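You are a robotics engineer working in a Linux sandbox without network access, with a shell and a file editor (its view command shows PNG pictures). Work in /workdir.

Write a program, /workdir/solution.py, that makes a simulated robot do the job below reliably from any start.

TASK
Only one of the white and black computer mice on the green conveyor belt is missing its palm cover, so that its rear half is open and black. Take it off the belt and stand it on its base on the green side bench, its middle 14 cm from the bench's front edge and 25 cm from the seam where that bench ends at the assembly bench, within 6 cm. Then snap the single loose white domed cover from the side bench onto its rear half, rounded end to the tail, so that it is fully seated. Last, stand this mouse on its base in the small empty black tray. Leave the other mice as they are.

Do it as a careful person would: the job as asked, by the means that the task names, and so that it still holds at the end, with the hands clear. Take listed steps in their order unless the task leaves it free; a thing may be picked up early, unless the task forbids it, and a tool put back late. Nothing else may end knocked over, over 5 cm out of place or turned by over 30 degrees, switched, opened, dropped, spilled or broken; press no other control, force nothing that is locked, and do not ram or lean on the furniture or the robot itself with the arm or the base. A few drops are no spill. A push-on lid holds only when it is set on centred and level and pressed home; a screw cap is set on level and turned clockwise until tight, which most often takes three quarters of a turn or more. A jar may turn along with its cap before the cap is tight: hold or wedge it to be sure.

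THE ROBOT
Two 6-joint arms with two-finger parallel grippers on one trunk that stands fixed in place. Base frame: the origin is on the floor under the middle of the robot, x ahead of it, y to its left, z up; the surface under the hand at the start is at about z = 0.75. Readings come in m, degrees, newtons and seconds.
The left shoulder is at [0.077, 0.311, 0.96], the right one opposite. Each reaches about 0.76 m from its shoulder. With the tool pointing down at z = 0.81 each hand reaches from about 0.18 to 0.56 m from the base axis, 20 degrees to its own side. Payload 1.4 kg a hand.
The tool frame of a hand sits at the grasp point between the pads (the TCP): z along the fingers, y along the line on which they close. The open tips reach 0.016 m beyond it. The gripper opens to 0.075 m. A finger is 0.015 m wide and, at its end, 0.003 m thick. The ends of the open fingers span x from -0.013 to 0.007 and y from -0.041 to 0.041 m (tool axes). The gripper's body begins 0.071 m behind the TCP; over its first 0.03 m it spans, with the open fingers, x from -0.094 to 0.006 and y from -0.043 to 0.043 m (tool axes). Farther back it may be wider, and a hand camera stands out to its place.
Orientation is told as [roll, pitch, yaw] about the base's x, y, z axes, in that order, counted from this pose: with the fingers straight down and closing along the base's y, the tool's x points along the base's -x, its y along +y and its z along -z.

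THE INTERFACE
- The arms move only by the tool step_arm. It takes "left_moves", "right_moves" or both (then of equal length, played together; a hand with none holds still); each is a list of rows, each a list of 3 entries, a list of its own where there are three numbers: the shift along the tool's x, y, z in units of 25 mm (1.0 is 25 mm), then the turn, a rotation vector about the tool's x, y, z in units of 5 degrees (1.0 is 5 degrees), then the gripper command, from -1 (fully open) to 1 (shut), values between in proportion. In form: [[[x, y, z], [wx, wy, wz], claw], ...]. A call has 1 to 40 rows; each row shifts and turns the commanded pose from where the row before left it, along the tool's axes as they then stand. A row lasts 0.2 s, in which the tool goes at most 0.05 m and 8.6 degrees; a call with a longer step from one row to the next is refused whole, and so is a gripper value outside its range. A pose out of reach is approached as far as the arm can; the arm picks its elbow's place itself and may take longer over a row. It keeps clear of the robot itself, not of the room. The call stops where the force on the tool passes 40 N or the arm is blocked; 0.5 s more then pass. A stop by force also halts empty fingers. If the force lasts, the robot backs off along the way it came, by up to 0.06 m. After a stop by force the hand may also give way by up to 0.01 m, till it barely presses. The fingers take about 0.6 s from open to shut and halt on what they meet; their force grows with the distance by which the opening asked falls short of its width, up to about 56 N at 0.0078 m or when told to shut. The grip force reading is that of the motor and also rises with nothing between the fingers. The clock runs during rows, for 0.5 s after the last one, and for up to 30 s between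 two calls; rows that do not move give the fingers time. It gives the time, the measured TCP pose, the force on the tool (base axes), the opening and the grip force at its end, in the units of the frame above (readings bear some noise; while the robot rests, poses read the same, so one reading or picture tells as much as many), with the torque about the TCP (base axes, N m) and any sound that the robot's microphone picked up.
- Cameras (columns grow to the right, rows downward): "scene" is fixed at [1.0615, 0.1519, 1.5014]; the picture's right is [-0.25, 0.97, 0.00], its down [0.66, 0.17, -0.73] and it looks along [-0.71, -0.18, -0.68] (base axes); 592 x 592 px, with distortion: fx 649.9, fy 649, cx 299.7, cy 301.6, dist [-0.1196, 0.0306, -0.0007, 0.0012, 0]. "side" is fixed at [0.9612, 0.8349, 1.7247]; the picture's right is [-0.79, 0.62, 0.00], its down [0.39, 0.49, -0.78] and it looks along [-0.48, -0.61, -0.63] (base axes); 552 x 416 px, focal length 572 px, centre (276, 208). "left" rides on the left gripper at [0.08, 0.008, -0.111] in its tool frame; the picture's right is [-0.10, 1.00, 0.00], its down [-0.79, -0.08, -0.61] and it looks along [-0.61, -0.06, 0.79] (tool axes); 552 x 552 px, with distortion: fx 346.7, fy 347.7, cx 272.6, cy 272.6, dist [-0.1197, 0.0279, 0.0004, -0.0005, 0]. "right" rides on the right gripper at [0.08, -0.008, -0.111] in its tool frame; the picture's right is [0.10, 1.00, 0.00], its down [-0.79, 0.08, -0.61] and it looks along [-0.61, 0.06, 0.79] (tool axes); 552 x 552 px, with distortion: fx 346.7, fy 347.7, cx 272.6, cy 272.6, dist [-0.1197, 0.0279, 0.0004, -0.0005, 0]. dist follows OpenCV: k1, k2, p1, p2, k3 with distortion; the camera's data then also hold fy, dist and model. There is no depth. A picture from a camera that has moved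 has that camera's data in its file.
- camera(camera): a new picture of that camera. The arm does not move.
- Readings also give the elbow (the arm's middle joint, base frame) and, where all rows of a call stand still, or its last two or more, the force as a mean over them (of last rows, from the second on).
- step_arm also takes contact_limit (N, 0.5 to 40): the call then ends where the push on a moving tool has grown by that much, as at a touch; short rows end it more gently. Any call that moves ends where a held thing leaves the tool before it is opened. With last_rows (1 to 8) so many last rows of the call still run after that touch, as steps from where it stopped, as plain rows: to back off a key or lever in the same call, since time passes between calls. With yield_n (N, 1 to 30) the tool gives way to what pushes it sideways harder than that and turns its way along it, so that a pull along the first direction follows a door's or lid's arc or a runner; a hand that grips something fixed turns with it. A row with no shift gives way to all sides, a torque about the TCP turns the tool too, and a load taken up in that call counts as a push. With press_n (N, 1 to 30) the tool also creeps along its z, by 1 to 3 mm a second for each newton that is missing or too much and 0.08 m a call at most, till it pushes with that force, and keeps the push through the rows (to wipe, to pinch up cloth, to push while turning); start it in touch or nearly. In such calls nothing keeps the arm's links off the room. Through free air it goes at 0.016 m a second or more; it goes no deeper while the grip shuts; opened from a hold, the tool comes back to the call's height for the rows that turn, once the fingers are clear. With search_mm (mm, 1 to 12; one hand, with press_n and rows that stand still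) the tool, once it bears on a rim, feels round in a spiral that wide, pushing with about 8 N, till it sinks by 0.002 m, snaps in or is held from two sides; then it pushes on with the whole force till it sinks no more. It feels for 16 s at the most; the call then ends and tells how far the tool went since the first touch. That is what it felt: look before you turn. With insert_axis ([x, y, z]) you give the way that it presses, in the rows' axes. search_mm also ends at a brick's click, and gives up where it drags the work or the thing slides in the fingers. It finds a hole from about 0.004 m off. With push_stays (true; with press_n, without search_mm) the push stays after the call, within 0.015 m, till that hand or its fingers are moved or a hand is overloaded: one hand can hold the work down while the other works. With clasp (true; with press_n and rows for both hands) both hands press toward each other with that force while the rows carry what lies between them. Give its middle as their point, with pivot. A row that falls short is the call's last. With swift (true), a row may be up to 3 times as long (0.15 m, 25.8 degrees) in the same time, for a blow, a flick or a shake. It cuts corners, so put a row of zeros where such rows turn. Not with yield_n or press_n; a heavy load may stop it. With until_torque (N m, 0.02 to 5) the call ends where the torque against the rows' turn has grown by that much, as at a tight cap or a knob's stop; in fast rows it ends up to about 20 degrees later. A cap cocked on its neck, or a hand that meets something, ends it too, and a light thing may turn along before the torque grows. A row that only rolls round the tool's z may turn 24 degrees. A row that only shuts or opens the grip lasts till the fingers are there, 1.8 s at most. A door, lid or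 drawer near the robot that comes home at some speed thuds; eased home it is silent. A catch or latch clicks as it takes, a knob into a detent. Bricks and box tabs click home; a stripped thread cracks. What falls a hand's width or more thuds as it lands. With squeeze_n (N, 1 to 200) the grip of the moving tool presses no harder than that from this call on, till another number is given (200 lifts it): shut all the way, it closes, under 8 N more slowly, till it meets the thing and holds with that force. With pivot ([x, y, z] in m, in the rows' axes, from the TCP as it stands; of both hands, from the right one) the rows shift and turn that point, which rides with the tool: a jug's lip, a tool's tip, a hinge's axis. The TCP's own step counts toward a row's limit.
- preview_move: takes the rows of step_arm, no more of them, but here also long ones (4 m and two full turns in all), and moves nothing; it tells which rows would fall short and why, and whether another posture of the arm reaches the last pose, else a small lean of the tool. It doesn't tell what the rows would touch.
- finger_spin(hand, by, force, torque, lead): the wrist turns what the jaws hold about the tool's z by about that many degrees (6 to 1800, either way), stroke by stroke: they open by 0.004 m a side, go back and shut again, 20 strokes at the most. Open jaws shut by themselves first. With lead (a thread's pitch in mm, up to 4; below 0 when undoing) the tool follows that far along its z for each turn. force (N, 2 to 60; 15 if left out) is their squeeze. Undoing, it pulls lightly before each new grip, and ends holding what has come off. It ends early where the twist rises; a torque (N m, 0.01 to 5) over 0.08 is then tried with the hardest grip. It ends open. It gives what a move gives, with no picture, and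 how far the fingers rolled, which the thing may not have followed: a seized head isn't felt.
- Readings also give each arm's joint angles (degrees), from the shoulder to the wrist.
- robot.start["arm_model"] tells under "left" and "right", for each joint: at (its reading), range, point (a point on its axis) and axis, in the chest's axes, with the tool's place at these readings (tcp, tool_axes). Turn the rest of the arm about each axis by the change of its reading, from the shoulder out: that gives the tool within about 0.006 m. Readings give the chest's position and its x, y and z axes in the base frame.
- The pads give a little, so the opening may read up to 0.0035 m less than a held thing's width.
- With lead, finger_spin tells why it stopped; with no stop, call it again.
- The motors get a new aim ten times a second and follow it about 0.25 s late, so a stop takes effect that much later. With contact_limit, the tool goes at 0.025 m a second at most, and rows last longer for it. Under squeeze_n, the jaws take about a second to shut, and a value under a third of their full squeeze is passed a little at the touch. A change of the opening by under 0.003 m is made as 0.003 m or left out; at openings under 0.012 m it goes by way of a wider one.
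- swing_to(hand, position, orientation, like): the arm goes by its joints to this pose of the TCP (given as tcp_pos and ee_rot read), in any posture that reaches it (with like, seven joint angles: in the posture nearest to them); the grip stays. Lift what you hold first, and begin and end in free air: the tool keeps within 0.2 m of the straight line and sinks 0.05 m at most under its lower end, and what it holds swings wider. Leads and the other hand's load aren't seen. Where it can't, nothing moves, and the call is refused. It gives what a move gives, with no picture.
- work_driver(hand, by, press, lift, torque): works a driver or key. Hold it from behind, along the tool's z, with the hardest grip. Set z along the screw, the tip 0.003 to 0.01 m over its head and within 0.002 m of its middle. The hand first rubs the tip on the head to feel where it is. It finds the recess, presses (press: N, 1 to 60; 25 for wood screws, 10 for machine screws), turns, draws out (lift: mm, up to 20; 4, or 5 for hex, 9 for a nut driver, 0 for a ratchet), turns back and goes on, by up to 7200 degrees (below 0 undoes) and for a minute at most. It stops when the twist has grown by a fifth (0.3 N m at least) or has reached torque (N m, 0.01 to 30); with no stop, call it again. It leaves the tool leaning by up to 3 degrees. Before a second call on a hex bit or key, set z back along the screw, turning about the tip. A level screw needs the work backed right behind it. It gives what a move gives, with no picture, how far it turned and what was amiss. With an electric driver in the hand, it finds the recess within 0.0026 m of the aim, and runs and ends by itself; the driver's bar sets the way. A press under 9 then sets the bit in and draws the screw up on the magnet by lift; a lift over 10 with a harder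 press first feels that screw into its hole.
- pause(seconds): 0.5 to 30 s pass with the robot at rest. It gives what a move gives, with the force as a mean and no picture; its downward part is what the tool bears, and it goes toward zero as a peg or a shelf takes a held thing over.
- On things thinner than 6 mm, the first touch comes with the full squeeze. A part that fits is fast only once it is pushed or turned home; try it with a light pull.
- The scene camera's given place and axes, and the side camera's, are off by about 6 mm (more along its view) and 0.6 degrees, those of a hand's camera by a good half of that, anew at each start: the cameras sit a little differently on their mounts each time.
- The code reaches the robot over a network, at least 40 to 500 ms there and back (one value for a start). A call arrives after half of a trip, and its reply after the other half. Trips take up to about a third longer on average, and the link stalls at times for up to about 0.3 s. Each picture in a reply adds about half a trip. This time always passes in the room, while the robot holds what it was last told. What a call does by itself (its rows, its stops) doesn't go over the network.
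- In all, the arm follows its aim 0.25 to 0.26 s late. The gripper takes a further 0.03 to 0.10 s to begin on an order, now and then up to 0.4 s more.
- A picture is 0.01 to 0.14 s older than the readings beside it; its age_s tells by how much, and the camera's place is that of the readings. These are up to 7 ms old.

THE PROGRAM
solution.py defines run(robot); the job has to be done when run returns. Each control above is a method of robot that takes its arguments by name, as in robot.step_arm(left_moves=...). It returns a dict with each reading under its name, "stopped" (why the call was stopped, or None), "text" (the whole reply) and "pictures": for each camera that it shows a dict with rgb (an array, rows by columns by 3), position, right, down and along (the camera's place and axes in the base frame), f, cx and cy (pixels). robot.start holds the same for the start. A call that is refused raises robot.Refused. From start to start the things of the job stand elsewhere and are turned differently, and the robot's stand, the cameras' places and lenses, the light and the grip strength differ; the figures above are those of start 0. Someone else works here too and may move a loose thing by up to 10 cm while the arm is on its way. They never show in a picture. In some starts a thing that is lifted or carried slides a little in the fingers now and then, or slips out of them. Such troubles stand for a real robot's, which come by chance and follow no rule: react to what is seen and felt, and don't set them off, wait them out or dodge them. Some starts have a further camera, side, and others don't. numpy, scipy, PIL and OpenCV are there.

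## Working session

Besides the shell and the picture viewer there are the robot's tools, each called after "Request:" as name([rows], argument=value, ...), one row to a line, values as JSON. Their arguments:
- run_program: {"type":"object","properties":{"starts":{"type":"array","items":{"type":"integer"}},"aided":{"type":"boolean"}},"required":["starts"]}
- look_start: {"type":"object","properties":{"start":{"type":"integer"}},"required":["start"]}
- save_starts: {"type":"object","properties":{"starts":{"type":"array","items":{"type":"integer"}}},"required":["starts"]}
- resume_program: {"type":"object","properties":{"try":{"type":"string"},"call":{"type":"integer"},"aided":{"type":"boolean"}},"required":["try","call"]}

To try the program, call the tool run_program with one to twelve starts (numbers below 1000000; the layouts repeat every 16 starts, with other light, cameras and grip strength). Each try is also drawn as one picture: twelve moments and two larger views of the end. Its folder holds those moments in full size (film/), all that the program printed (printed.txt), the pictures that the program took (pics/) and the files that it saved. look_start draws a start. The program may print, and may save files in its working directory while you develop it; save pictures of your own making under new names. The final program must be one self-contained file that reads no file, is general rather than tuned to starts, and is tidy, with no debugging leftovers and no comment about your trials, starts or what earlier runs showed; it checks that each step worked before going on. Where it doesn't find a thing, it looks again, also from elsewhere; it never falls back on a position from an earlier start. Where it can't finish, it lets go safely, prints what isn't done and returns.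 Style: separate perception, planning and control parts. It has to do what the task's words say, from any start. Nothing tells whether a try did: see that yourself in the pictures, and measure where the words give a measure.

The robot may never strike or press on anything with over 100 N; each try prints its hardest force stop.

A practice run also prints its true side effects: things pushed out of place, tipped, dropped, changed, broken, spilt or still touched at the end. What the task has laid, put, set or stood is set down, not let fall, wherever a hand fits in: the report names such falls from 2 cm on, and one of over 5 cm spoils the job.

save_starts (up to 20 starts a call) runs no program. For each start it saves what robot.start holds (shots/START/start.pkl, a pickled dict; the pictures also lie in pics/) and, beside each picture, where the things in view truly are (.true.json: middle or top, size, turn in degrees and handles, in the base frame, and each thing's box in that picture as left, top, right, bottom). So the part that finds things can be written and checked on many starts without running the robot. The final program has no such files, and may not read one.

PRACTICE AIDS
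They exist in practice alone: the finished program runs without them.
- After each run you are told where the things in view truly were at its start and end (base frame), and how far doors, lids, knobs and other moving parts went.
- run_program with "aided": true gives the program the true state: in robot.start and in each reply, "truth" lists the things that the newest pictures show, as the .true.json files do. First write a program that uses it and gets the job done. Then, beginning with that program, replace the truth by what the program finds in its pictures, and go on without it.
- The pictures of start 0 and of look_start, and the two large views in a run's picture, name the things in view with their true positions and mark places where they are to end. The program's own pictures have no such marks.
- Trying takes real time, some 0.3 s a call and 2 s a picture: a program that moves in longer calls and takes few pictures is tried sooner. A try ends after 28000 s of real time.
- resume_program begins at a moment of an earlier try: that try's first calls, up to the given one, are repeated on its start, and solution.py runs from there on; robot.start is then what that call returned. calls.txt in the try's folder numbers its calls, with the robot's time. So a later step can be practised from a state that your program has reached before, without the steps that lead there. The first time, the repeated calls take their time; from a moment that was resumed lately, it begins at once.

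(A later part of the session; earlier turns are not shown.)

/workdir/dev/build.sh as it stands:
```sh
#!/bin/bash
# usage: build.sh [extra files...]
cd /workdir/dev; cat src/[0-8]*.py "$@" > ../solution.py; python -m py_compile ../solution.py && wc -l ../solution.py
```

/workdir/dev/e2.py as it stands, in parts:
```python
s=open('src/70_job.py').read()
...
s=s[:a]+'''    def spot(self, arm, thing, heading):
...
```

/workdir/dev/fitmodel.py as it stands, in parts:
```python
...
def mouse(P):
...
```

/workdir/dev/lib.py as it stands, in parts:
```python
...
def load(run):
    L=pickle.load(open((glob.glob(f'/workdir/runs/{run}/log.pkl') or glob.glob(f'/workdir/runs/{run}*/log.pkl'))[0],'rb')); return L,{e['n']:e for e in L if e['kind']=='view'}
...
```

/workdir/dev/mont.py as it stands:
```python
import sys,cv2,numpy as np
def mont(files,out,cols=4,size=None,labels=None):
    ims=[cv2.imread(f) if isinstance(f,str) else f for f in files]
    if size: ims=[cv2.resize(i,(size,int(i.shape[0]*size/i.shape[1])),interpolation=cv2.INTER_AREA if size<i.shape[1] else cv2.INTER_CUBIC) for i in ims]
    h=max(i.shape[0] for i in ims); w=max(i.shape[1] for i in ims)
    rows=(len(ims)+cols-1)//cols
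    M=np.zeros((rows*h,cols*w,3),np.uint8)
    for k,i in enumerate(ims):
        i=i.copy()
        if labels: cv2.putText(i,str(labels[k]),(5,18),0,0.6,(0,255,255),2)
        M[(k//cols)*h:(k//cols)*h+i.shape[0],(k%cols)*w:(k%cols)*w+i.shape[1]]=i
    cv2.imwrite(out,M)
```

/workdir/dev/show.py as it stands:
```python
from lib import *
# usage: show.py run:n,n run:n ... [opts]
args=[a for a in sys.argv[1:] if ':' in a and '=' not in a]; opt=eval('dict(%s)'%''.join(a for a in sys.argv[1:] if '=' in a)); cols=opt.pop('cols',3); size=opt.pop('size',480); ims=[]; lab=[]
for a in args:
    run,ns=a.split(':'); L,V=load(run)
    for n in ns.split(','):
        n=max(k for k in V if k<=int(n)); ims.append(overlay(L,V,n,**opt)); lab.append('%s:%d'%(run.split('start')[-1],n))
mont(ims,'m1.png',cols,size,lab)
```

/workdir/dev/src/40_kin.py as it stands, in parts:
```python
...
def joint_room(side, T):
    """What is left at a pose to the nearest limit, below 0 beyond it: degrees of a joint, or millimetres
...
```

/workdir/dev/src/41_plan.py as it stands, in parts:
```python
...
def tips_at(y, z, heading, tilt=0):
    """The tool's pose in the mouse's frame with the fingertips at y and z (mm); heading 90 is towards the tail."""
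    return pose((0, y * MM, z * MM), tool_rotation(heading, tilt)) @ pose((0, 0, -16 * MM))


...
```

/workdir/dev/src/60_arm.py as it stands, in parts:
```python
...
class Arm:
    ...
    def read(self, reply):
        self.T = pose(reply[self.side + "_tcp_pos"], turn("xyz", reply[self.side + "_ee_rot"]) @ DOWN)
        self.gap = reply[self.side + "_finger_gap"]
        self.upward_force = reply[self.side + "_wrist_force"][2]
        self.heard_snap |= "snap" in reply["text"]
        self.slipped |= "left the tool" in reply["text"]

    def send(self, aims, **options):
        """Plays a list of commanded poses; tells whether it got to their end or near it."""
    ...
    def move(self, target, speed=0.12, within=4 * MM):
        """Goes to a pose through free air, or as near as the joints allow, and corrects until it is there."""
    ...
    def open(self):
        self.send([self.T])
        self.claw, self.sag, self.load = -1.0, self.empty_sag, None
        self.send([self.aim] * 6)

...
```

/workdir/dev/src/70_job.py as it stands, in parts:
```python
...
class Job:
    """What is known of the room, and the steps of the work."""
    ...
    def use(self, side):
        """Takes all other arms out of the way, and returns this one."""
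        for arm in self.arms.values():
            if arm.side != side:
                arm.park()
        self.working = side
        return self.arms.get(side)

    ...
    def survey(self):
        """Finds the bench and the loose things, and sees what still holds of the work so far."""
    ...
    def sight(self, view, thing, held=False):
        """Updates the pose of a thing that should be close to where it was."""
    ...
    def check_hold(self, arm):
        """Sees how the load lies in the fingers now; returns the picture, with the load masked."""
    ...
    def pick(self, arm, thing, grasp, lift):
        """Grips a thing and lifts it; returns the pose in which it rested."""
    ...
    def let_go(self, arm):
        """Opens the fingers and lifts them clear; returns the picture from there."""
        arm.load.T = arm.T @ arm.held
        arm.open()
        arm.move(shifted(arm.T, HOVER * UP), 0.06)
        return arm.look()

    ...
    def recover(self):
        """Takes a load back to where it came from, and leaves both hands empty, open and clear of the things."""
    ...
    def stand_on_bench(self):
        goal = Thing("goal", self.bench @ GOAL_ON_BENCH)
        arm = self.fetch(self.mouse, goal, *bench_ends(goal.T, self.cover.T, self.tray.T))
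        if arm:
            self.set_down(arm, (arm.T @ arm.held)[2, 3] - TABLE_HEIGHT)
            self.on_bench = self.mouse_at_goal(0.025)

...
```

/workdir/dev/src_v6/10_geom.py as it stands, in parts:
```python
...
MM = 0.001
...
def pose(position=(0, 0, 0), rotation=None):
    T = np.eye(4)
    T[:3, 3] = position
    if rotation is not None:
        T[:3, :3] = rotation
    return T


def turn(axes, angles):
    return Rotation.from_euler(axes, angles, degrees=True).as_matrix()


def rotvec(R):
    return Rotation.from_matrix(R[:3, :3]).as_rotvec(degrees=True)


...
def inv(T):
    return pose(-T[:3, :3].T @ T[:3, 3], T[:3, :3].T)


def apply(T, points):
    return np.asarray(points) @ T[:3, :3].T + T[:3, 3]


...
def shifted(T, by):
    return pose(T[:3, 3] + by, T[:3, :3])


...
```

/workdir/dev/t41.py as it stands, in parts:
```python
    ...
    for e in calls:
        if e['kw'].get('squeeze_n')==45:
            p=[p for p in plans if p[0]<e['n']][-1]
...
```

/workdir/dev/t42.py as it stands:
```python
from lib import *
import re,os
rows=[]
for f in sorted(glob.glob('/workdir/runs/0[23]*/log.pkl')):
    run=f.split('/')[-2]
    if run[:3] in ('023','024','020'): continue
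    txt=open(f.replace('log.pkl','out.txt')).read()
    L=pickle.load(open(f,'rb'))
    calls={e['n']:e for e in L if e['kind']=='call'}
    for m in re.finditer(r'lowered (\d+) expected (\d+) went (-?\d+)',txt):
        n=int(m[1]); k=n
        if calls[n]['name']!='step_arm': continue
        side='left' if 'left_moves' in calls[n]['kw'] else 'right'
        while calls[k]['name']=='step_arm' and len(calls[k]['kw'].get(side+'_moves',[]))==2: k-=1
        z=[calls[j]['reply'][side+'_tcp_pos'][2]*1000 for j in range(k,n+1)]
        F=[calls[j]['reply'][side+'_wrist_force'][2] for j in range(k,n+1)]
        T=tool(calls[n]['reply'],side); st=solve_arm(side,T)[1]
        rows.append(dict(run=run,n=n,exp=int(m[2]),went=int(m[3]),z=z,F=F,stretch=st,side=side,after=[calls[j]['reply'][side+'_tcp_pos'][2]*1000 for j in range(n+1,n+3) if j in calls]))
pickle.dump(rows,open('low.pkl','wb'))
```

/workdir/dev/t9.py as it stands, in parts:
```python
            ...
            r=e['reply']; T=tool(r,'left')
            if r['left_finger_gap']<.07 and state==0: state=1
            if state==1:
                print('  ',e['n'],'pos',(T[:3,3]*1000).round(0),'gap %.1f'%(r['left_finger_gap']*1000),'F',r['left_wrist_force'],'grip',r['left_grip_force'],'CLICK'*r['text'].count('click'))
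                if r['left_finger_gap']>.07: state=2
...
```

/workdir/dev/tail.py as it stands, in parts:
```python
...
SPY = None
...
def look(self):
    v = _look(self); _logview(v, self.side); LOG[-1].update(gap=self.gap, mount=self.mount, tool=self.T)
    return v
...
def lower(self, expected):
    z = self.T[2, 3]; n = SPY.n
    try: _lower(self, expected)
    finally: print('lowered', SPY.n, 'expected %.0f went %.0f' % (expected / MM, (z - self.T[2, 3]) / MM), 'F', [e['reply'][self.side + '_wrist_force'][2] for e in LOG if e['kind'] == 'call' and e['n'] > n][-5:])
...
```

```bash
cd /workdir/dev; export OMP_NUM_THREADS=1 OPENBLAS_NUM_THREADS=1; sed -n 8,60p /workdir/runs/037_start210010/out.txt | cut -c1-190; python show.py 037_start210010:18,28,44,51,57,70 marks=False,size=500
```

```text
    ? 6 open mouse 0.045 ['(693 188 748 h-3 l1)'] 0.2s
    ? 6 mouse 0.22 ['(635 88 747 h-15 l1)', '(661 406 747 h5 l5)'] 3.5s
    ? 6 mouse 0.045 ['(635 88 747 h-15 l1)'] 0.4s
  plan 6 open mouse (693 188 748 h-3 l1) left y-36 h89 t36 -> (389 185 750 h-82 l0) z50  room 33
      . 10 open mouse ['0.93/227', '0.93/227'] [-1.1  1.1  1.3 -0.4 -0.1  0.1]
      . 12 open mouse ['0.90/242', '0.90/242'] [ 0.9  0.4 -0.2  0.2 -0.1 -0.1]
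      . 16 open mouse ['0.88/234', '0.89/239'] [ 0.6 -0.4  0.5 -0.3  0.  -0.3]
      . 18 open mouse ['0.93/194', '0.93/195'] [-0.6  0.5  0.3  0.2 -0.2 -0.1]
   ! 19 step_arm ['stopped in row 7 (left hand): the held thing left the tool; the commanded pose is now the measured one']
   TROUBLE 19 the left arm was stopped ['stand_on_bench', 'fetch', 'pick', 'move']
Looking again, because the left arm was stopped
# 19 t=64 recover
# 22 t=69 survey
    ? 25 mouse 0.52 ['(650 392 749 h0 l0)', '(639 80 750 h-15 l0)'] 6.2s
    ? 25 tray 0.52 ['(423 -161 748 h102 l0)'] 2.0s
    ? 25 open mouse 0.52 ['(687 182 749 h-4 l0)'] 4.5s
    ? 25 cover 0.52 ['(395 21 749 h3 l0)', '(672 77 750 h-19 l0)', '(685 405 749 h0 l0)'] 2.3s
# 25 t=75 stand_on_bench
  plan 25 open mouse (687 182 749 h-4 l0) left y-35 h89 t40 -> (389 185 750 h52 l0) z22  room 48
    ? 28 open mouse 0.045 ['(684 192 749 h-4 l1)'] 0.2s
    ? 28 mouse 0.22 ['(636 90 748 h-15 l1)', '(662 407 747 h5 l5)'] 3.4s
    ? 28 mouse 0.045 ['(636 90 748 h-15 l1)'] 0.4s
  plan 28 open mouse (684 192 749 h-4 l1) left y-35 h89 t40 -> (389 185 750 h-82 l0) z50  room 47
      . 32 open mouse ['0.89/244', '0.89/244'] [ 0.9  0.4  0.3 -0.5 -0.2 -0.1]
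      . 34 open mouse ['0.88/239', '0.89/236'] [ 1.1  0.5 -0.2  0.2 -0.1 -0.1]
      . 37 open mouse ['0.89/218', '0.89/218'] [ 0.4 -0.5  0.8 -0.3  0.  -0.1]
      . 39 open mouse ['0.92/183', '0.91/182'] [-0.6 -0.2  0.1 -0.1 -0.1 -0.2]
      . 44 open mouse ['0.90/186', '0.90/186', '0.90/185'] [ 0.   0.1 -0.2 -0.   0.   0. ]
   ! 45 step_arm ['stopped in row 8 (left hand): the held thing left the tool; the commanded pose is now the measured one']
   TROUBLE 45 the left arm was stopped ['stand_on_bench', 'fetch', 'move']
Looking again, because the left arm was stopped
# 45 t=122 recover
# 48 t=126 survey
    ? 51 mouse 0.52 ['(650 392 749 h0 l0)', '(639 80 749 h-15 l0)'] 5.7s
    ? 51 tray 0.52 ['(423 -161 747 h102 l0)'] 2.2s
    ? 51 open mouse 0.52 ['(603 191 749 h-29 l0)'] 4.5s
    ? 51 cover 0.52 ['(395 21 749 h3 l0)', '(672 77 750 h-19 l0)', '(685 405 749 h0 l0)'] 2.1s
# 51 t=132 stand_on_bench
  plan 51 open mouse (603 191 749 h-29 l0) left y27 h89 t28 -> (389 185 750 h-105 l0) z22  room 30
    ? 54 open mouse 0.045 ['(598 199 751 h-30 l1)'] 0.2s
    ? 54 mouse 0.22 ['(632 87 747 h-15 l2)'] 3.2s
    ? 54 mouse 0.045 [] 0.1s
    ? 57 mouse 0.045 ['(647 400 747 h0 l2)'] 0.2s
    ? 57 mouse 0.045 ['(632 87 747 h-15 l2)'] 0.2s
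  plan 57 open mouse (598 199 751 h-30 l1) left y27 h89 t28 -> (389 185 750 h75 l0) z22  room 31
      . 61 open mouse ['0.92/210', '0.92/210'] [-2.   2.2  1.  -0.   0.2  0.4]
      . 65 open mouse ['0.94/360', '0.94/361'] [ 0.1  0.6  0.  -0.4  0.1  0. ]
      . 71 open mouse ['0.93/445', '0.93/445'] [ 2.6  1.3 -0.3 -0.1 -0.1 -0.3]
      . 73 open mouse ['0.94/437', '0.94/437'] [-1.3 -0.3  0.3  0.2  0.2  0.7]
      . 78 open mouse ['0.94/438', '0.94/438', '0.94/438'] [ 0.1  0.1 -0.1  0.   0.   0.1]
      . 80 open mouse ['0.89/436', '0.89/436', '0.87/438'] [ 0.1 -0.3 -0.   0.1  0.  -0.1]
lowered 91 expected 21 went 22 F [-0.1, -0.2, 2.6, 3.2, 3.5]
      . 96 open mouse ['0.94/205', '0.94/205'] [-1.4  0.9  0.1  2.1  0.4 -0.2]
```

View /workdir/dev/m1.png

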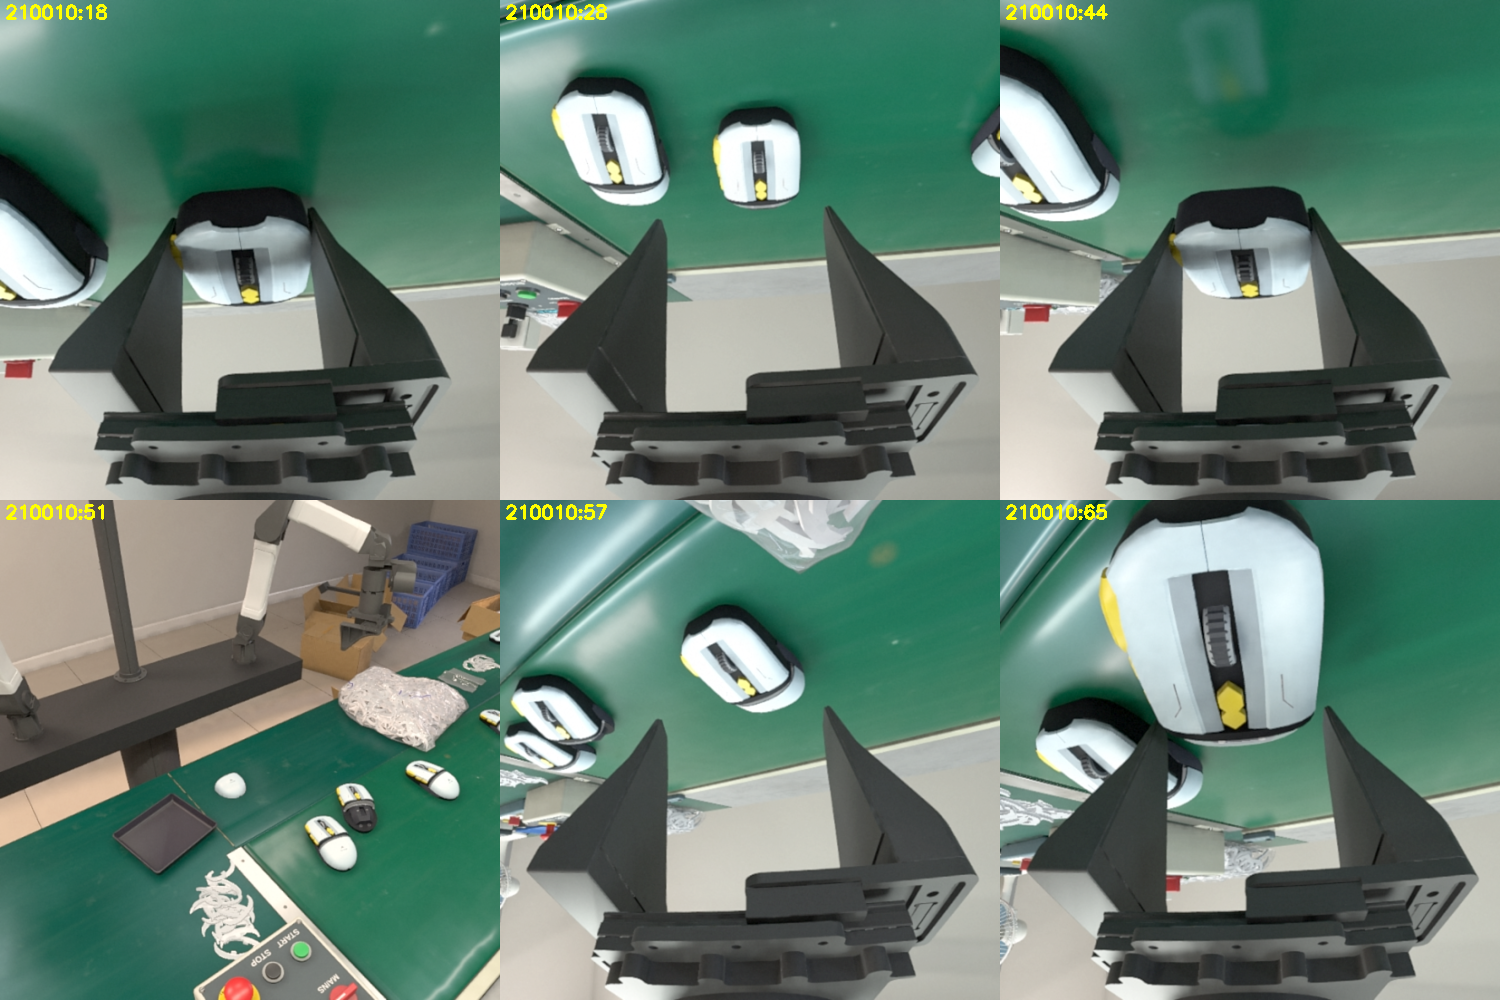

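```bash
cd /workdir/dev; export OMP_NUM_THREADS=1 OPENBLAS_NUM_THREADS=1; for f in $(grep -l "left the tool" /workdir/runs/*/out.txt); do echo == $f; grep -E "plan .*room|left the tool|FAULT" $f | grep -B1 -E "left the tool|FAULT" | cut -c1-120; done; sed -i "s/calls={e\['n'\]:e for e in L if e\['kind'\]=='call'}/calls={e['n']:e for e in L if e['kind']=='call'}\n    for j in sorted(calls):\n        if 'left_tcp_pos' not in calls[j]['reply'] and j-1 in calls: calls[j]['reply']=calls[j-1]['reply']/" t42.py; python t42.py; cat > t43.py <<'E'
import pickle,numpy as np
np.set_printoptions(precision=1,suppress=True,linewidth=220)
R=pickle.load(open('/workdir/dev/low.pkl','rb')); print(len(R))
N=[r for r in R if r['run'][:3] not in('035','036')]
print(np.histogram([r['went']-r['exp'] for r in N],np.arange(-16,18,2)))
for r in N:
    rise=r['F'][-1]-np.median(r['F'][:-2])
    if r['went']-r['exp']<-6 or rise<1.6: print(r['run'],r['n'],r['exp'],r['went'],'%.3f'%r['stretch'],'\n   dz',-np.diff(r['z']),'\n   F',np.array(r['F']))
E
python t43.py
```

```text
== /workdir/runs/022_start70071/out.txt
  plan 6 open mouse (627 192 756 h-171 l1) left y20 h-89 t24 -> (350 90 750 h150 l0) z22  room 37
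   ! 23 step_arm ['stopped in row 5 (left hand): the held thing left the tool; the commanded pose is now the measured on
== /workdir/runs/024_start30/out.txt
  plan 9 open mouse (715 150 759 h-30 l0) left y-35 h89 t40 -> (346 94 750 h-90 l0) z22  room 23
   ! 28 step_arm ['stopped in row 5 (left hand): the held thing left the tool; the commanded pose is now the measured on
== /workdir/runs/027_start12/out.txt
FAULT /workdir/runs/027_start12 ('lay', 38)
--
  plan 6 open mouse (620 249 760 h0 l4) left y25 h89 t24 -> (295 193 750 h67 l0) z22  room 22
   ! 17 step_arm ['stopped in row 5 (left hand): the held thing left the tool; the commanded pose is now the measured on
--
  plan 76 cover (295 26 750 h0 l1) left y24 h89 t8 -> (311 236 762 h68 l5) z50  room 19
FAULT dropped in lay [-0.1 -5.9 37.6 -0.1 -0.  -0.2]
== /workdir/runs/028_start17/out.txt
FAULT /workdir/runs/028_start17 ('drop', 'cover', 0.3)
--
  plan 6 open mouse (522 220 752 h-62 l3) left y20 h89 t8 -> (298 121 750 h-38 l0) z22  room 28
   ! 27 step_arm ['stopped in row 11 (left hand): the held thing left the tool; the commanded pose is now the measured o
--
  plan 76 cover (289 0 743 h1 l5) left y24 h89 t8 -> (326 99 765 h-38 l12) z50  room 17
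FAULT dropped cover (311 37 800 h-16 l3)
== /workdir/runs/028_start3/out.txt
FAULT /workdir/runs/028_start3 ('drop', 'mouse', 0.3)
--
  plan 6 open mouse (597 139 754 h-59 l0) left y29 h89 t32 -> (340 81 750 h-45 l0) z22  room 25
   ! 30 step_arm ['stopped in row 9 (left hand): the held thing left the tool; the commanded pose is now the measured on
--
  plan 145 mouse (340 92 754 h-49 l2) right y20 h89 t0 -> (315 -333 755 h38 l0) z36  room 22
FAULT dropped mouse (327 -55 789 h-19 l2)
== /workdir/runs/032_start0/out.txt
FAULT /workdir/runs/032_start0 ('move', 'survey', 'mouse', (-30, 90, 20), 0)
FAULT moved open mouse (565 259 750 h173 l0)
  plan 9 open mouse (588 175 754 h154 l1) left y23 h-89 t16 -> (360 87 750 h149 l0) z22  room 40
   ! 25 step_arm ['stopped in row 6 (left hand): the held thing left the tool; the commanded pose is now the measured on
== /workdir/runs/037_start210010/out.txt
  plan 6 open mouse (693 188 748 h-3 l1) left y-36 h89 t36 -> (389 185 750 h-82 l0) z50  room 33
   ! 19 step_arm ['stopped in row 7 (left hand): the held thing left the tool; the commanded pose is now the measured on
--
  plan 28 open mouse (684 192 749 h-4 l1) left y-35 h89 t40 -> (389 185 750 h-82 l0) z50  room 47
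   ! 45 step_arm ['stopped in row 8 (left hand): the held thing left the tool; the commanded pose is now the measured on
204
(array([ 0,  0,  1,  3,  1,  9, 25, 33, 44, 41, 16,  2,  0,  0,  0,  0]), array([-16, -14, -12, -10,  -8,  -6,  -4,  -2,   0,   2,   4,   6,   8,  10,  12,  14,  16]))
022_start345675 171 32 27 0.491 
   dz [ 5.5  5.5  0.2  8.3 -1.4  4.3  2.6  1.3  0.7] 
   F [-3.2  0.7  0.1 -0.2 -0.9 -0.7  0.1 -0.2  0.6 -0.3]
022_start60054 31 22 12 0.330 
   dz [6.1 1.4 2.1 1.2 1.2] 
   F [ 1.4 -0.8  0.3 -0.1  0.4  0.7]
025_start1 300 8 1 0.338 
   dz [-0.  -0.3  1.3  0.1] 
   F [5.2 5.4 5.6 7.6 7.8]
027_start10 137 32 35 0.475 
   dz [ 5.   0.2  3.9  4.   4.   3.7  1.4  3.8  2.7 -0.1  4.6 -0.2  1.1  0.4] 
   F [-2.  -0.2  0.7  0.8  1.4  0.7  0.2  1.7  0.1  0.1  0.6  0.6 -0.9  1.   1.5]
027_start12 22 22 4 0.492 
   dz [ 2.9  0.6 -0. ] 
   F [-0.6  1.3  2.6  4.9]
033_start10 205 32 20 0.508 
   dz [ 9.4  1.3 -0.3  9.7 -1.7  1.9] 
   F [-0.8 -2.2  0.1 -1.5 -0.2 -0.3 -1. ]
033_start12 142 32 22 0.479 
   dz [ 6.9 -0.5  8.3  0.6  6.1  1.7 -0.7] 
   F [-2.9 -0.1  0.2 -0.5 -0.1  0.6 -1.1 -0.8]
033_start6 158 36 36 0.482 
   dz [ 3.8  3.5  2.6  4.6  4.4  3.7  3.2  1.1  2.8  2.8  0.4  1.9  1.1 -0.2] 
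   F [ 0.   0.9  1.2  2.3  1.1  1.1  0.5  0.9  0.1  1.1 -0.4  0.1 -1.2  0.8  1.8]
034_start200003 151 32 32 0.292 
   dz [4.2 5.  3.8 3.8 4.5 0.5 3.8 0.5 4.6 0.3 0.5 0.5] 
   F [-1.7  1.   1.2  0.   0.5  1.4 -1.7  0.1 -2.1  1.4 -2.9  1.8  1.3]
034_start200010 152 32 34 0.477 
   dz [ 3.   4.   6.2  2.3  0.2  5.7  1.   2.   0.7  1.2  4.6  1.3  1.8 -0.1  0.2] 
   F [-3.1  0.9  0.9 -0.2  0.3  1.7 -0.2  0.4 -0.3  1.   0.8  0.6 -0.5 -0.3 -0.2  0.5]
034_start200011 142 32 27 0.500 
   dz [ 9.7 -0.2  8.2 -0.9  4.8  2.8  1.6  0.7] 
   F [-0.3  0.5 -1.1 -0.2  0.1 -1.4 -0.1  0.2 -0.6]
037_start200010 139 32 22 0.511 
   dz [ 5.8 -0.5 12.7  0.1  4.  -0.1] 
   F [ 0.1  0.3  0.7 -1.7 -1.5 -1.  -1.3]
037_start210010 204 32 32 0.491 
   dz [3.1 2.6 8.1 0.7 2.1 3.9 2.5 1.5 2.  1.8 2.6 0.7 0.3 0.6] 
   F [-0.4  1.2  1.1 -0.2 -0.3  0.9  1.3  0.  -1.3  0.5  0.3  0.7  1.3  1.4  1.8]
```

```bash
cd /workdir/dev; export OMP_NUM_THREADS=1 OPENBLAS_NUM_THREADS=1; cat > exp8.py <<'E'

def _run(robot):
    job = Job(robot); job.survey(); job.stand_on_bench(); arm = job.use("left")
    for pitch in (3, -4, 0, -4, 3, -3, 0, -3):
        g = tips_at(-36, 7.5, 90, 36)
        try:
            job.sight(arm.look(), job.mouse)
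            print('EXP try', pitch, 'room %.0f' % joint_room('left', job.mouse.T @ g), SPY.n)
            rest = job.pick(arm, job.mouse, g, 0.022)
            arm.move(arm.T @ arm.held @ pose((0, 0, 0), turn('x', pitch)) @ inv(arm.held), .05, .002)
            G = inv(arm.held)
            print('EXP held', SPY.n, 'tips', apply(G, [0, 0, .016]) / MM, 'rot', rotvec(inv(g) @ G), 'gap', arm.gap)
            arm.lower(.022)
            T = arm.aim
            for k in range(1, 4):
                arm.send([shifted(T, [0, 0, -.002 * k])] * 2); print('EXP deeper', SPY.n, arm.upward_force)
            job.check_hold(arm); print('EXP now', rotvec(inv(g) @ inv(arm.held)))
            job.sight(job.let_go(arm), job.mouse)
        except Trouble as e:
            print('EXP trouble', e); job.recover()
E
./build.sh tail.py exp8.py
```

```text
1684 ../solution.py
```

Request:
run_program(starts=[200013,210008])

```text
start 200013: the program ran to its end; ended at 303 s after 207 calls; force stops 0; side effects: none; picture: runs/038_start200013/film.png
truly, at the start (base frame, m): loose-covered mouse middle [0.686, 0.186, 0.772], turned -125.0 degrees; side bench top [0.34, 0.08, 0.75], turned -90.0 degrees; black tray top [0.356, -0.279, 0.754], turned 98.0 degrees; bag of light guides middle [0.355, 0.5, 0.798], turned -90.0 degrees; white palm cover middle [0.34, -0.07, 0.762], turned -90.0 degrees; black parts tray middle [0.356, -0.279, 0.76], turned 98.0 degrees; frosted light guide middle [0.515, -0.215, 0.757], turned -81.0 degrees; left mouse button middle [0.554, 0.639, 0.78], turned to -0.0 degrees (shut 0.0, open 1.0); yellow thumb button middle [0.564, 0.623, 0.775], slid to -0.0 (shut 0.0, open 0.001); left mouse button middle [0.558, -0.024, 0.78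], turned to -0.0 degrees (shut 0.0, open 1.0); frosted light guide middle [0.53, -0.238, 0.759], turned 0.0 degrees; frosted light guide middle [0.543, -0.225, 0.752], turned -157.0 degrees; scroll wheel middle [0.555, -0.004, 0.777], turned to -0.0 degrees (shut 0.0, open 360.0); yellow thumb button middle [0.568, -0.04, 0.775], slid to -0.0 (shut 0.0, open 0.001); frosted light guide middle [0.545, -0.239, 0.758], turned -134.0 degrees; frosted light guide middle [0.548, -0.251, 0.76], turned -110.0 degrees
truly, at the end (base frame, m): loose-covered mouse middle [0.343, 0.107, 0.769], turned -174.0 degrees; side bench top [0.34, 0.08, 0.75], turned -90.0 degrees; black tray top [0.356, -0.279, 0.754], turned 98.0 degrees; scroll wheel middle [0.339, 0.141, 0.774], turned to -0.0 degrees (shut 0.0, open 360.0); yellow speed button middle [0.342, 0.116, 0.784], slid to -0.0 (shut 0.0, open 0.001); right mouse button middle [0.358, 0.135, 0.777], turned to -0.0 degrees (shut 0.0, open 1.0); left mouse button middle [0.322, 0.131, 0.777], turned to -0.0 degrees (shut 0.0, open 1.0); yellow thumb button middle [0.311, 0.116, 0.772], slid to -0.0 (shut 0.0, open 0.001); frosted light guide middle [0.344, 0.096, 0.778], turned -174.0 degrees; white palm cover middle [0.34, -0.07, 0.762], turned -90.0 degrees; scroll wheel middle [0.555, -0.004, 0.777], turned to -0.0 degrees (shut 0.0, open 360.0); black parts tray middle [0.356, -0.279, 0.76], turned 98.0 degrees; right mouse button middle [0.568, 0.011, 0.78], turned to -0.0 degrees (shut 0.0, open 1.0); left mouse button middle [0.574, 0.282, 0.78], turned to -0.0 degrees (shut 0.0, open 1.0); scroll wheel middle [0.566, 0.3, 0.777], turned to -0.0 degrees (shut 0.0, open 360.0); yellow thumb button middle [0.588, 0.269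, 0.775], slid to -0.0 (shut 0.0, open 0.001)
truly, parts that move: left mouse button turns from 0 (shut) to 1 (open) degrees: -0 at the start, -0 to -0 on the way, -0 at the end; yellow thumb button slides from 0 (shut) to 1 (open) mm: -0 at the start, -0 to -0 on the way, -0 at the end; left mouse button turns from 0 (shut) to 1 (open) degrees: -0 at the start, -0 to -0 on the way, -0 at the end; scroll wheel turns from 0 (shut) to 360 (open) degrees: -0 at the start, -0 to -0 on the way, -0 at the end; left mouse button turns from 0 (shut) to 1 (open) degrees: -0 at the start, -0 to -0 on the way, -0 at the end; yellow speed button slides from 0 (shut) to 1 (open) mm: -0 at the start, -0 to -0 on the way, -0 at the end; right mouse button turns from 0 (shut) to 1 (open) degrees: -0 at the start, -0 to -0 on the way, -0 at the end; left mouse button turns from 0 (shut) to 1 (open) degrees: -0 at the start, -0 to -0 on the way, -0 at the end
end 207 t=301

start 210008: the program ran to its end; ended at 68 s after 31 calls; force stops 0; side effects: none; picture: runs/038_start210008/film.png
truly, at the start (base frame, m): loose-covered mouse middle [0.695, 0.179, 0.772], turned -116.0 degrees; side bench top [0.34, 0.08, 0.75], turned -90.0 degrees; black tray top [0.366, -0.364, 0.754], turned -168.0 degrees; bag of light guides middle [0.355, 0.5, 0.798], turned -90.0 degrees; white palm cover middle [0.34, -0.07, 0.762], turned -90.0 degrees; frosted light guide middle [0.515, -0.215, 0.757], turned -81.0 degrees; black parts tray middle [0.366, -0.364, 0.76], turned -168.0 degrees; frosted light guide middle [0.53, -0.238, 0.759], turned 0.0 degrees; frosted light guide middle [0.543, -0.225, 0.752], turned -157.0 degrees; frosted light guide middle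 [0.545, -0.239, 0.758], turned -134.0 degrees; frosted light guide middle [0.548, -0.251, 0.76], turned -110.0 degrees; frosted light guide middle [0.555, -0.264, 0.77], turned -180.0 degrees; frosted light guide middle [0.556, -0.268, 0.761], turned -111.0 degrees; frosted light guide middle [0.57, -0.252, 0.767], turned 52.0 degrees; frosted light guide middle [0.562, -0.274, 0.754], turned -131.0 degrees; left mouse button middle [0.554, 0.639, 0.78], turned to -0.0 degrees (shut 0.0, open 1.0)
truly, at the end (base frame, m): loose-covered mouse middle [0.607, 0.16, 0.772], turned -127.0 degrees; side bench top [0.34, 0.08, 0.75], turned -90.0 degrees; black tray top [0.366, -0.364, 0.754], turned -168.0 degrees; left mouse button middle [0.575, 0.161, 0.78], turned to -0.0 degrees (shut 0.0, open 1.0); scroll wheel middle [0.579, 0.181, 0.777], turned to -0.0 degrees (shut 0.0, open 360.0); right mouse button middle [0.597, 0.191, 0.78], turned to -0.0 degrees (shut 0.0, open 1.0); yellow speed button middle [0.599, 0.166, 0.787], slid to -0.0 (shut 0.0, open 0.001); frosted light guide middle [0.616, 0.154, 0.781], turned -127.0 degrees; yellow thumb button middle [0.588, 0.269, 0.775], slid to -0.0 (shut 0.0, open 0.001); left mouse button middle [0.574, 0.282, 0.78], turned to -0.0 degrees (shut 0.0, open 1.0); scroll wheel middle [0.566, 0.3, 0.777], turned to -0.0 degrees (shut 0.0, open 360.0); yellow speed button middle [0.591, 0.3, 0.787], slid to -0.0 (shut 0.0, open 0.001); finished mouse middle [0.601, 0.3, 0.772], turned -90.0 degrees; frosted light guide middle [0.611, 0.3, 0.781], turned -90.0 degrees; right mouse button middle [0.574, 0.318, 0.78], turned to -0.0 degrees (shut 0.0, open 1.0); white palm cover middle [0.639, 0.3, 0.777], turned -90.0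 degrees
truly, parts that move: left mouse button turns from 0 (shut) to 1 (open) degrees: -0 at the start, -0 to -0 on the way, -0 at the end; yellow thumb button slides from 0 (shut) to 1 (open) mm: -0 at the start, -0 to -0 on the way, -0 at the end; scroll wheel turns from 0 (shut) to 360 (open) degrees: -0 at the start, -0 to -0 on the way, -0 at the end; yellow speed button slides from 0 (shut) to 1 (open) mm: -0 at the start, -0 to -0 on the way, -0 at the end; right mouse button turns from 0 (shut) to 1 (open) degrees: -0 at the start, -0 to -0 on the way, -0 at the end; right mouse button turns from 0 (shut) to 1 (open) degrees: -0 at the start, -0 to -0 on the way, -0 at the end; scroll wheel turns from 0 (shut) to 360 (open) degrees: -0 at the start, -0 to -0 on the way, -0 at the end; left mouse button turns from 0 (shut) to 1 (open) degrees: -0 at the start, -0 to -0 on the way, -0 at the end
Traceback (most recent call last):
end 31 t=67
```

```bash
for d in /workdir/runs/038_*; do grep -E "EXP|!|lowered|TROUBLE" $d/out.txt | cut -c1-200; echo; done
```

```text
   ! 33 step_arm ['heard: click, click']
lowered 33 expected 24 went 20 F [1.7, 1.3, 2.0, 3.6, 5.1]
EXP try 3 room 22 38
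EXP held 51 tips [  0.2 -36.7   5.5] rot [ 0.2  0.1 -0.1] gap 0.0598
   ! 59 step_arm ['heard: click, click']
lowered 60 expected 22 went 20 F [2.4, 1.2, 3.2, 4.0, 4.6]
EXP deeper 61 8.2
EXP deeper 62 9.1
EXP deeper 63 12.0
EXP now [ 0.3 -1.4 -0.3]
EXP try -4 room 21 69
EXP held 81 tips [  0.2 -36.    6.8] rot [-0.2 -0.2 -0.4] gap 0.0601
lowered 87 expected 22 went 14 F [1.4, 0.1, 0.6, 3.2, 3.6]
EXP deeper 88 3.8
EXP deeper 89 3.8
EXP deeper 90 3.1
EXP now [-0.1  2.5 -0.3]
EXP try 0 room 21 96
EXP held 108 tips [  0.2 -37.3   6.4] rot [-0.6  0.1 -0.6] gap 0.0598
lowered 117 expected 22 went 20 F [1.9, 0.2, 0.7, 2.5, 1.8]
EXP deeper 118 4.2
EXP deeper 119 6.6
   ! 120 step_arm ['heard: click, click']
EXP deeper 120 7.5
EXP now [-0.5 -0.  -0.5]
EXP try -4 room 22 126
EXP held 139 tips [  0.  -35.4   6.8] rot [ 0.1 -0.3 -0.5] gap 0.0601
lowered 151 expected 22 went 25 F [2.9, 2.7, 4.0, 3.6, 5.5]
EXP deeper 152 7.0
EXP deeper 153 9.3
   ! 154 step_arm ['heard: click, click']
EXP deeper 154 12.7
EXP now [ 0.   5.2 -0.5]
EXP try 3 room 21 160
EXP held 174 tips [  0.2 -36.4   7.2] rot [-0.9 -0.2 -0.9] gap 0.0601
   ! 182 step_arm ['heard: click, click']
lowered 182 expected 22 went 18 F [2.0, 0.3, 1.8, 3.3, 4.8]
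EXP deeper 183 6.7
EXP deeper 184 7.7
EXP deeper 185 10.0
EXP now [-0.6 -2.6 -1.1]
EXP try -3 room 21 191
   ! 202 step_arm ['heard: click, click', 'stopped in row 5 (left hand): the held thing left the tool; the commanded pose is now the measured one']
EXP trouble the left arm was stopped
   ! 203 step_arm ['heard: click']
   ! 204 step_arm ['heard: click, click']
EXP trouble the open mouse is not where it was
EXP trouble the open mouse is not where it was

   ! 31 step_arm ['stopped in row 8 (left hand): the held thing left the tool; the commanded pose is now the measured one']
   TROUBLE 31 the left arm was stopped ['stand_on_bench', 'fetch', 'move']
```

```bash
cd /workdir/dev; export OMP_NUM_THREADS=1 OPENBLAS_NUM_THREADS=1; cat > t44.py <<'E'
from lib import *
import re
for f in sorted(glob.glob('/workdir/runs/0[23]*/log.pkl')):
    run=f.split('/')[-2]
    txt=open(f.replace('log.pkl','out.txt')).read()
    if 'left the tool' not in txt: continue
    L=pickle.load(open(f,'rb')); calls={e['n']:e for e in L if e['kind']=='call'}
    for n,e in calls.items():
        if 'left the tool' in e['reply'].get('text',''):
            k=n-1
            while 'squeeze_n' not in calls[k]['kw']: k-=1
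            r=e['reply']; s=calls[k]['reply']; p=n-1
            while 'left_tcp_pos' not in calls[p]['reply']: p-=1
            print(run,n,'since grip %.1fs'%(r['t']-s['t']),'moved',(np.array(r['left_tcp_pos'])-s['left_tcp_pos'])*1000,'gap %.1f -> %.1f -> %.1f'%(s['left_finger_gap']*1e3,calls[p]['reply']['left_finger_gap']*1e3,r['left_finger_gap']*1e3),'grip',s['left_grip_force'],r['left_grip_force'],'rows',len(e['kw']['left_moves']), re.findall(r'row \d+|heard[^\n]*',r['text']))
E
python t44.py
cat > t45.py <<'E'
import re,glob,numpy as np
# shifts of a held load between two looks
for f in sorted(glob.glob('/workdir/runs/0[23]*/out.txt')):
    txt=open(f).read()
    if 'FAULT' in txt: continue
    for m in re.finditer(r"\. (\d+) (open mouse|mouse|cover) \[('[^']*', '[^']*', '[^']*')\] \[([^\]]*)\]",txt):
        v=np.array(m[4].split(),float)
        if abs(v[:3]).max()>2.5 or abs(v[3:]).max()>2.5: print(f.split('/')[-2],m[1],m[2],m[3],v)
E
python t45.py
```

```text
022_start70071 23 since grip 3.7s moved [ 1.  -0.3 31.8] gap 65.3 -> 65.3 -> 26.9 grip 19.9 1.8 rows 5 ['row 5']
024_start30 28 since grip 6.1s moved [-85.3  -9.8  18.2] gap 60.3 -> 60.3 -> 33.7 grip 20.1 0.0 rows 19 ['row 5']
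027_start12 17 since grip 3.7s moved [ 0.   1.6 16.8] gap 65.0 -> 65.0 -> 46.1 grip 41.0 41.1 rows 5 ['row 5']
028_start17 27 since grip 9.9s moved [-142.2  -60.3   31.6] gap 65.0 -> 65.0 -> 0.8 grip 41.0 0.2 rows 16 ['row 11']
028_start3 30 since grip 12.4s moved [-144.7  -39.4   27.3] gap 64.5 -> 64.5 -> 3.8 grip 41.7 0.0 rows 15 ['row 9']
032_start0 25 since grip 8.6s moved [-97.2 -34.5  20.5] gap 64.8 -> 64.8 -> 25.2 grip 43.7 0.1 rows 14 ['row 6']
037_start210010 19 since grip 2.5s moved [-1.1  0.1 46.5] gap 59.8 -> 59.8 -> 20.3 grip 45.3 0.1 rows 7 ['row 7']
037_start210010 45 since grip 9.8s moved [-94.   11.9  53.6] gap 60.1 -> 60.1 -> 0.0 grip 43.1 0.0 rows 21 ['row 8']
038_start200013 202 since grip 2.5s moved [ 1.4 -0.6 23. ] gap 60.1 -> 60.1 -> 44.3 grip 42.6 0.1 rows 5 ['heard: click, click', 'row 5']
038_start210008 31 since grip 8.2s moved [-125.6  -22.8   26.5] gap 60.1 -> 60.1 -> 0.0 grip 49.8 37.3 rows 19 ['row 8']
021_start12 26 open mouse '0.92/363', '0.92/365', '0.18/390' [-0.7  2.  -3.7  9.3  1.7 -0.1]
021_start32 21 open mouse '0.93/169', '0.93/169', '0.65/175' [0.1 0.5 0.2 3.  0.1 0.1]
021_start7 62 cover '0.97/108', '0.98/108', '0.18/104' [-0.7  0.9 -3.7  0.8  3.5 -0.5]
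022_start123457 28 open mouse '0.93/322', '0.93/322', '0.53/374' [ 0.4  1.2 -0.8  4.8 -0.5  0.2]
022_start234570 121 mouse '0.75/238', '0.75/238', '0.31/248' [-0.1 -2.  -2.1 -3.2 -0.9 -0.2]
022_start3027 27 open mouse '0.96/402', '0.96/402', '0.43/399' [-0.1  1.2 -1.6  4.5 -0.6  0.1]
022_start456796 132 mouse '0.23/496', '0.74/486', '0.17/495' [ 1.1  2.1 -3.5  8.7 -3.7  0.6]
022_start80088 73 cover '0.90/108', '0.90/108', '0.42/106' [ 0.9 -0.1 -0.9  2.9  0.2 -0.6]
023_start1005 23 open mouse '0.28/232', '0.90/231', '0.14/214' [-0.7 -0.2 -7.8  1.2  1.   0. ]
024_start1005 46 open mouse '0.83/204', '0.84/203', '0.45/211' [ 0.3 -1.4 -2.1 -4.  -0.1  0.1]
037_start200010 71 cover '0.95/111', '0.95/111', '0.50/111' [ 0.3  0.  -1.6  2.7  0.5 -0.6]
037_start210008 23 open mouse '0.30/190', '0.86/221', '0.13/197' [-0.2  0.7 -7.9  1.7  0.7 -0.1]
037_start210008 26 open mouse '0.80/188', '0.80/188', '0.15/219' [-0.5 -4.8 -4.3 -9.4 -0.2 -0.2]
037_start210008 77 cover '0.90/108', '0.90/111', '0.33/106' [-0.6  0.4 -2.   2.7  0.2  0.2]
038_start200013 91 open mouse '0.89/204', '0.89/204', '0.51/201' [0.1 0.9 1.3 2.7 0.  0.2]
038_start200013 155 open mouse '0.78/209', '0.79/210', '0.42/200' [-0.1  2.9  3.2  5.5 -0.   0. ]
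```

```bash
cd /workdir/dev; export OMP_NUM_THREADS=1 OPENBLAS_NUM_THREADS=1; cat > t43.py <<'E'
import pickle,numpy as np
np.set_printoptions(precision=1,suppress=True,linewidth=220)
R=pickle.load(open('/workdir/dev/low.pkl','rb'))
N=[r for r in R if r['run'][:3] not in('035','036')]
def rule(r,w,thr,win):
    depth=0;lags=[];F=[]
    for k in range(1,len(r['z'])):
        near=depth>r['exp']-16; depth+=2 if near else 4
        lags.append(depth-(r['z'][0]-r['z'][k])); F.append(r['F'][k])
        hb=lags[-1]-min(lags[-win:]); rise=max(F[-1]-np.median(F[:-1]),0) if near and len(F)>2 else 0
        if hb>1.2 and hb+w*rise>thr: return k,r['z'][0]-r['z'][k]
    return None,None
for w,thr,win in ((2,7,8),(1.8,7,8),(1.5,7,8),(2,8,8),(1.5,6.5,8)):
    early=[];none=0;same=0
    for r in N:
        k,went=rule(r,w,thr,win)
        if k is None: none+=1
        elif k==len(r['z'])-1: same+=1
        else: early.append(round(r['z'][k]-r['z'][-1],1))
    bad=[(r['run'],r['exp'],r['went']) for r in N if r['went']-r['exp']<-6 and rule(r,w,thr,win)[0]]
    print(w,thr,win,'later',none,'same',same,'earlier by mm',[float(e) for e in sorted(early)],bad)
E
python t43.py
```

```text
2 7 8 later 10 same 90 earlier by mm [0.0, 0.0, 0.0, 0.1, 0.1, 0.1, 0.1, 0.1, 0.1, 0.1, 0.2, 0.2, 0.2, 0.2, 0.2, 0.2, 0.2, 0.2, 0.2, 0.2, 0.2, 0.2, 0.2, 0.2, 0.3, 0.3, 0.3, 0.3, 0.3, 0.3, 0.3, 0.3, 0.3, 0.3, 0.3, 0.3, 0.3, 0.4, 0.4, 0.4, 0.4, 0.4, 0.4, 0.4, 0.4, 0.4, 0.4, 0.4, 0.4, 0.5, 0.5, 0.5, 0.5, 0.5, 0.5, 0.5, 0.5, 0.6, 0.6, 0.7, 0.7, 0.8, 0.9, 0.9, 0.9, 1.0, 1.0, 1.0, 1.0, 1.1, 1.2, 1.2, 1.5, 1.8, 5.8, 11.9] [('025_start1', 8, 1), ('027_start12', 22, 4), ('033_start10', 32, 20)]
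1.8 7 8 later 10 same 105 earlier by mm [0.0, 0.0, 0.0, 0.1, 0.1, 0.1, 0.1, 0.2, 0.2, 0.2, 0.2, 0.2, 0.2, 0.2, 0.2, 0.2, 0.2, 0.2, 0.3, 0.3, 0.3, 0.3, 0.3, 0.3, 0.3, 0.3, 0.3, 0.3, 0.4, 0.4, 0.4, 0.4, 0.4, 0.4, 0.4, 0.4, 0.4, 0.4, 0.4, 0.5, 0.5, 0.5, 0.5, 0.5, 0.5, 0.5, 0.6, 0.6, 0.8, 0.8, 0.9, 0.9, 0.9, 1.0, 1.0, 1.0, 1.1, 1.5, 1.8, 5.8, 11.9] [('025_start1', 8, 1), ('027_start12', 22, 4), ('033_start10', 32, 20)]
1.5 7 8 later 12 same 128 earlier by mm [0.0, 0.0, 0.0, 0.1, 0.2, 0.2, 0.2, 0.2, 0.2, 0.2, 0.3, 0.3, 0.3, 0.3, 0.4, 0.4, 0.4, 0.4, 0.4, 0.4, 0.4, 0.4, 0.5, 0.5, 0.5, 0.5, 0.8, 0.8, 0.9, 0.9, 0.9, 1.0, 1.1, 1.5, 1.8, 5.8] [('025_start1', 8, 1), ('027_start12', 22, 4), ('033_start10', 32, 20)]
2 8 8 later 14 same 117 earlier by mm [0.0, 0.0, 0.0, 0.1, 0.1, 0.2, 0.2, 0.2, 0.2, 0.2, 0.2, 0.2, 0.2, 0.3, 0.3, 0.3, 0.3, 0.3, 0.3, 0.4, 0.4, 0.4, 0.4, 0.4, 0.4, 0.4, 0.4, 0.4, 0.4, 0.5, 0.5, 0.5, 0.5, 0.6, 0.6, 0.8, 0.8, 0.9, 0.9, 0.9, 1.0, 1.1, 1.5, 1.8, 5.8] [('025_start1', 8, 1), ('027_start12', 22, 4)]
1.5 6.5 8 later 10 same 110 earlier by mm [0.0, 0.0, 0.0, 0.1, 0.1, 0.2, 0.2, 0.2, 0.2, 0.2, 0.2, 0.2, 0.2, 0.2, 0.3, 0.3, 0.3, 0.3, 0.3, 0.3, 0.3, 0.3, 0.3, 0.3, 0.4, 0.4, 0.4, 0.4, 0.4, 0.4, 0.4, 0.4, 0.4, 0.4, 0.4, 0.5, 0.5, 0.5, 0.5, 0.5, 0.6, 0.6, 0.8, 0.8, 0.9, 0.9, 1.0, 1.0, 1.0, 1.1, 1.2, 1.5, 1.8, 5.8, 9.9, 11.9] [('025_start1', 8, 1), ('027_start12', 22, 4), ('033_start10', 32, 20)]
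```

```bash
cd /workdir/dev; export OMP_NUM_THREADS=1 OPENBLAS_NUM_THREADS=1; cat >> t43.py <<'E'
print()
for w,thr,win in ((2,8,6),(2,8,7),(1.7,8,6),(1.5,7.5,6)):
    print(w,thr,win,sum(rule(r,w,thr,win)[0] is None for r in N))
    for r in N:
        k,went=rule(r,w,thr,win)
        if k and (r['z'][k]-r['z'][-1]>1.4 or r['went']-r['exp']<-6): print('  ',r['run'],r['exp'],r['went'],k,-np.diff(r['z']),np.array(r['F'][1:]))
E
python t43.py | tail -n +6
```

```text
2 8 6 14
   022_start123457 23 19 8 [4.9 3.2 3.1 1.3 2.5 0.2 1.1 1.2 1.5] [0.4 1.4 1.4 0.7 0.2 0.5 1.2 3.6 3.1]
   022_start3027 23 22 7 [ 4.   5.8 -0.5  2.3  4.  -0.1  1.1  2.   2.3  1.4  0.1] [ 0.9  0.1 -2.5  2.   1.9  0.   3.1  2.9  2.1  3.   5. ]
   025_start1 8 1 4 [-0.  -0.3  1.3  0.1] [5.4 5.6 7.6 7.8]
   027_start12 22 4 3 [ 2.9  0.6 -0. ] [1.3 2.6 4.9]
2 8 7 14
   022_start123457 23 19 8 [4.9 3.2 3.1 1.3 2.5 0.2 1.1 1.2 1.5] [0.4 1.4 1.4 0.7 0.2 0.5 1.2 3.6 3.1]
   022_start3027 23 22 7 [ 4.   5.8 -0.5  2.3  4.  -0.1  1.1  2.   2.3  1.4  0.1] [ 0.9  0.1 -2.5  2.   1.9  0.   3.1  2.9  2.1  3.   5. ]
   025_start1 8 1 4 [-0.  -0.3  1.3  0.1] [5.4 5.6 7.6 7.8]
   027_start12 22 4 3 [ 2.9  0.6 -0. ] [1.3 2.6 4.9]
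   037_start200010 36 38 13 [4.5 4.5 3.4 5.2 3.6 3.8 2.8 1.5 1.2 1.6 2.7 0.6 0.8 1.4 0.4] [ 1.5  1.4  0.1  1.3  1.6  0.2 -1.2  0.3  0.5  0.3  1.2  1.5  3.2  3.6  5.9]
1.7 8 6 21
   022_start123457 23 19 8 [4.9 3.2 3.1 1.3 2.5 0.2 1.1 1.2 1.5] [0.4 1.4 1.4 0.7 0.2 0.5 1.2 3.6 3.1]
   025_start1 8 1 4 [-0.  -0.3  1.3  0.1] [5.4 5.6 7.6 7.8]
   027_start12 22 4 3 [ 2.9  0.6 -0. ] [1.3 2.6 4.9]
1.5 7.5 6 20
   022_start123457 23 19 8 [4.9 3.2 3.1 1.3 2.5 0.2 1.1 1.2 1.5] [0.4 1.4 1.4 0.7 0.2 0.5 1.2 3.6 3.1]
   025_start1 8 1 4 [-0.  -0.3  1.3  0.1] [5.4 5.6 7.6 7.8]
   027_start12 22 4 3 [ 2.9  0.6 -0. ] [1.3 2.6 4.9]
```

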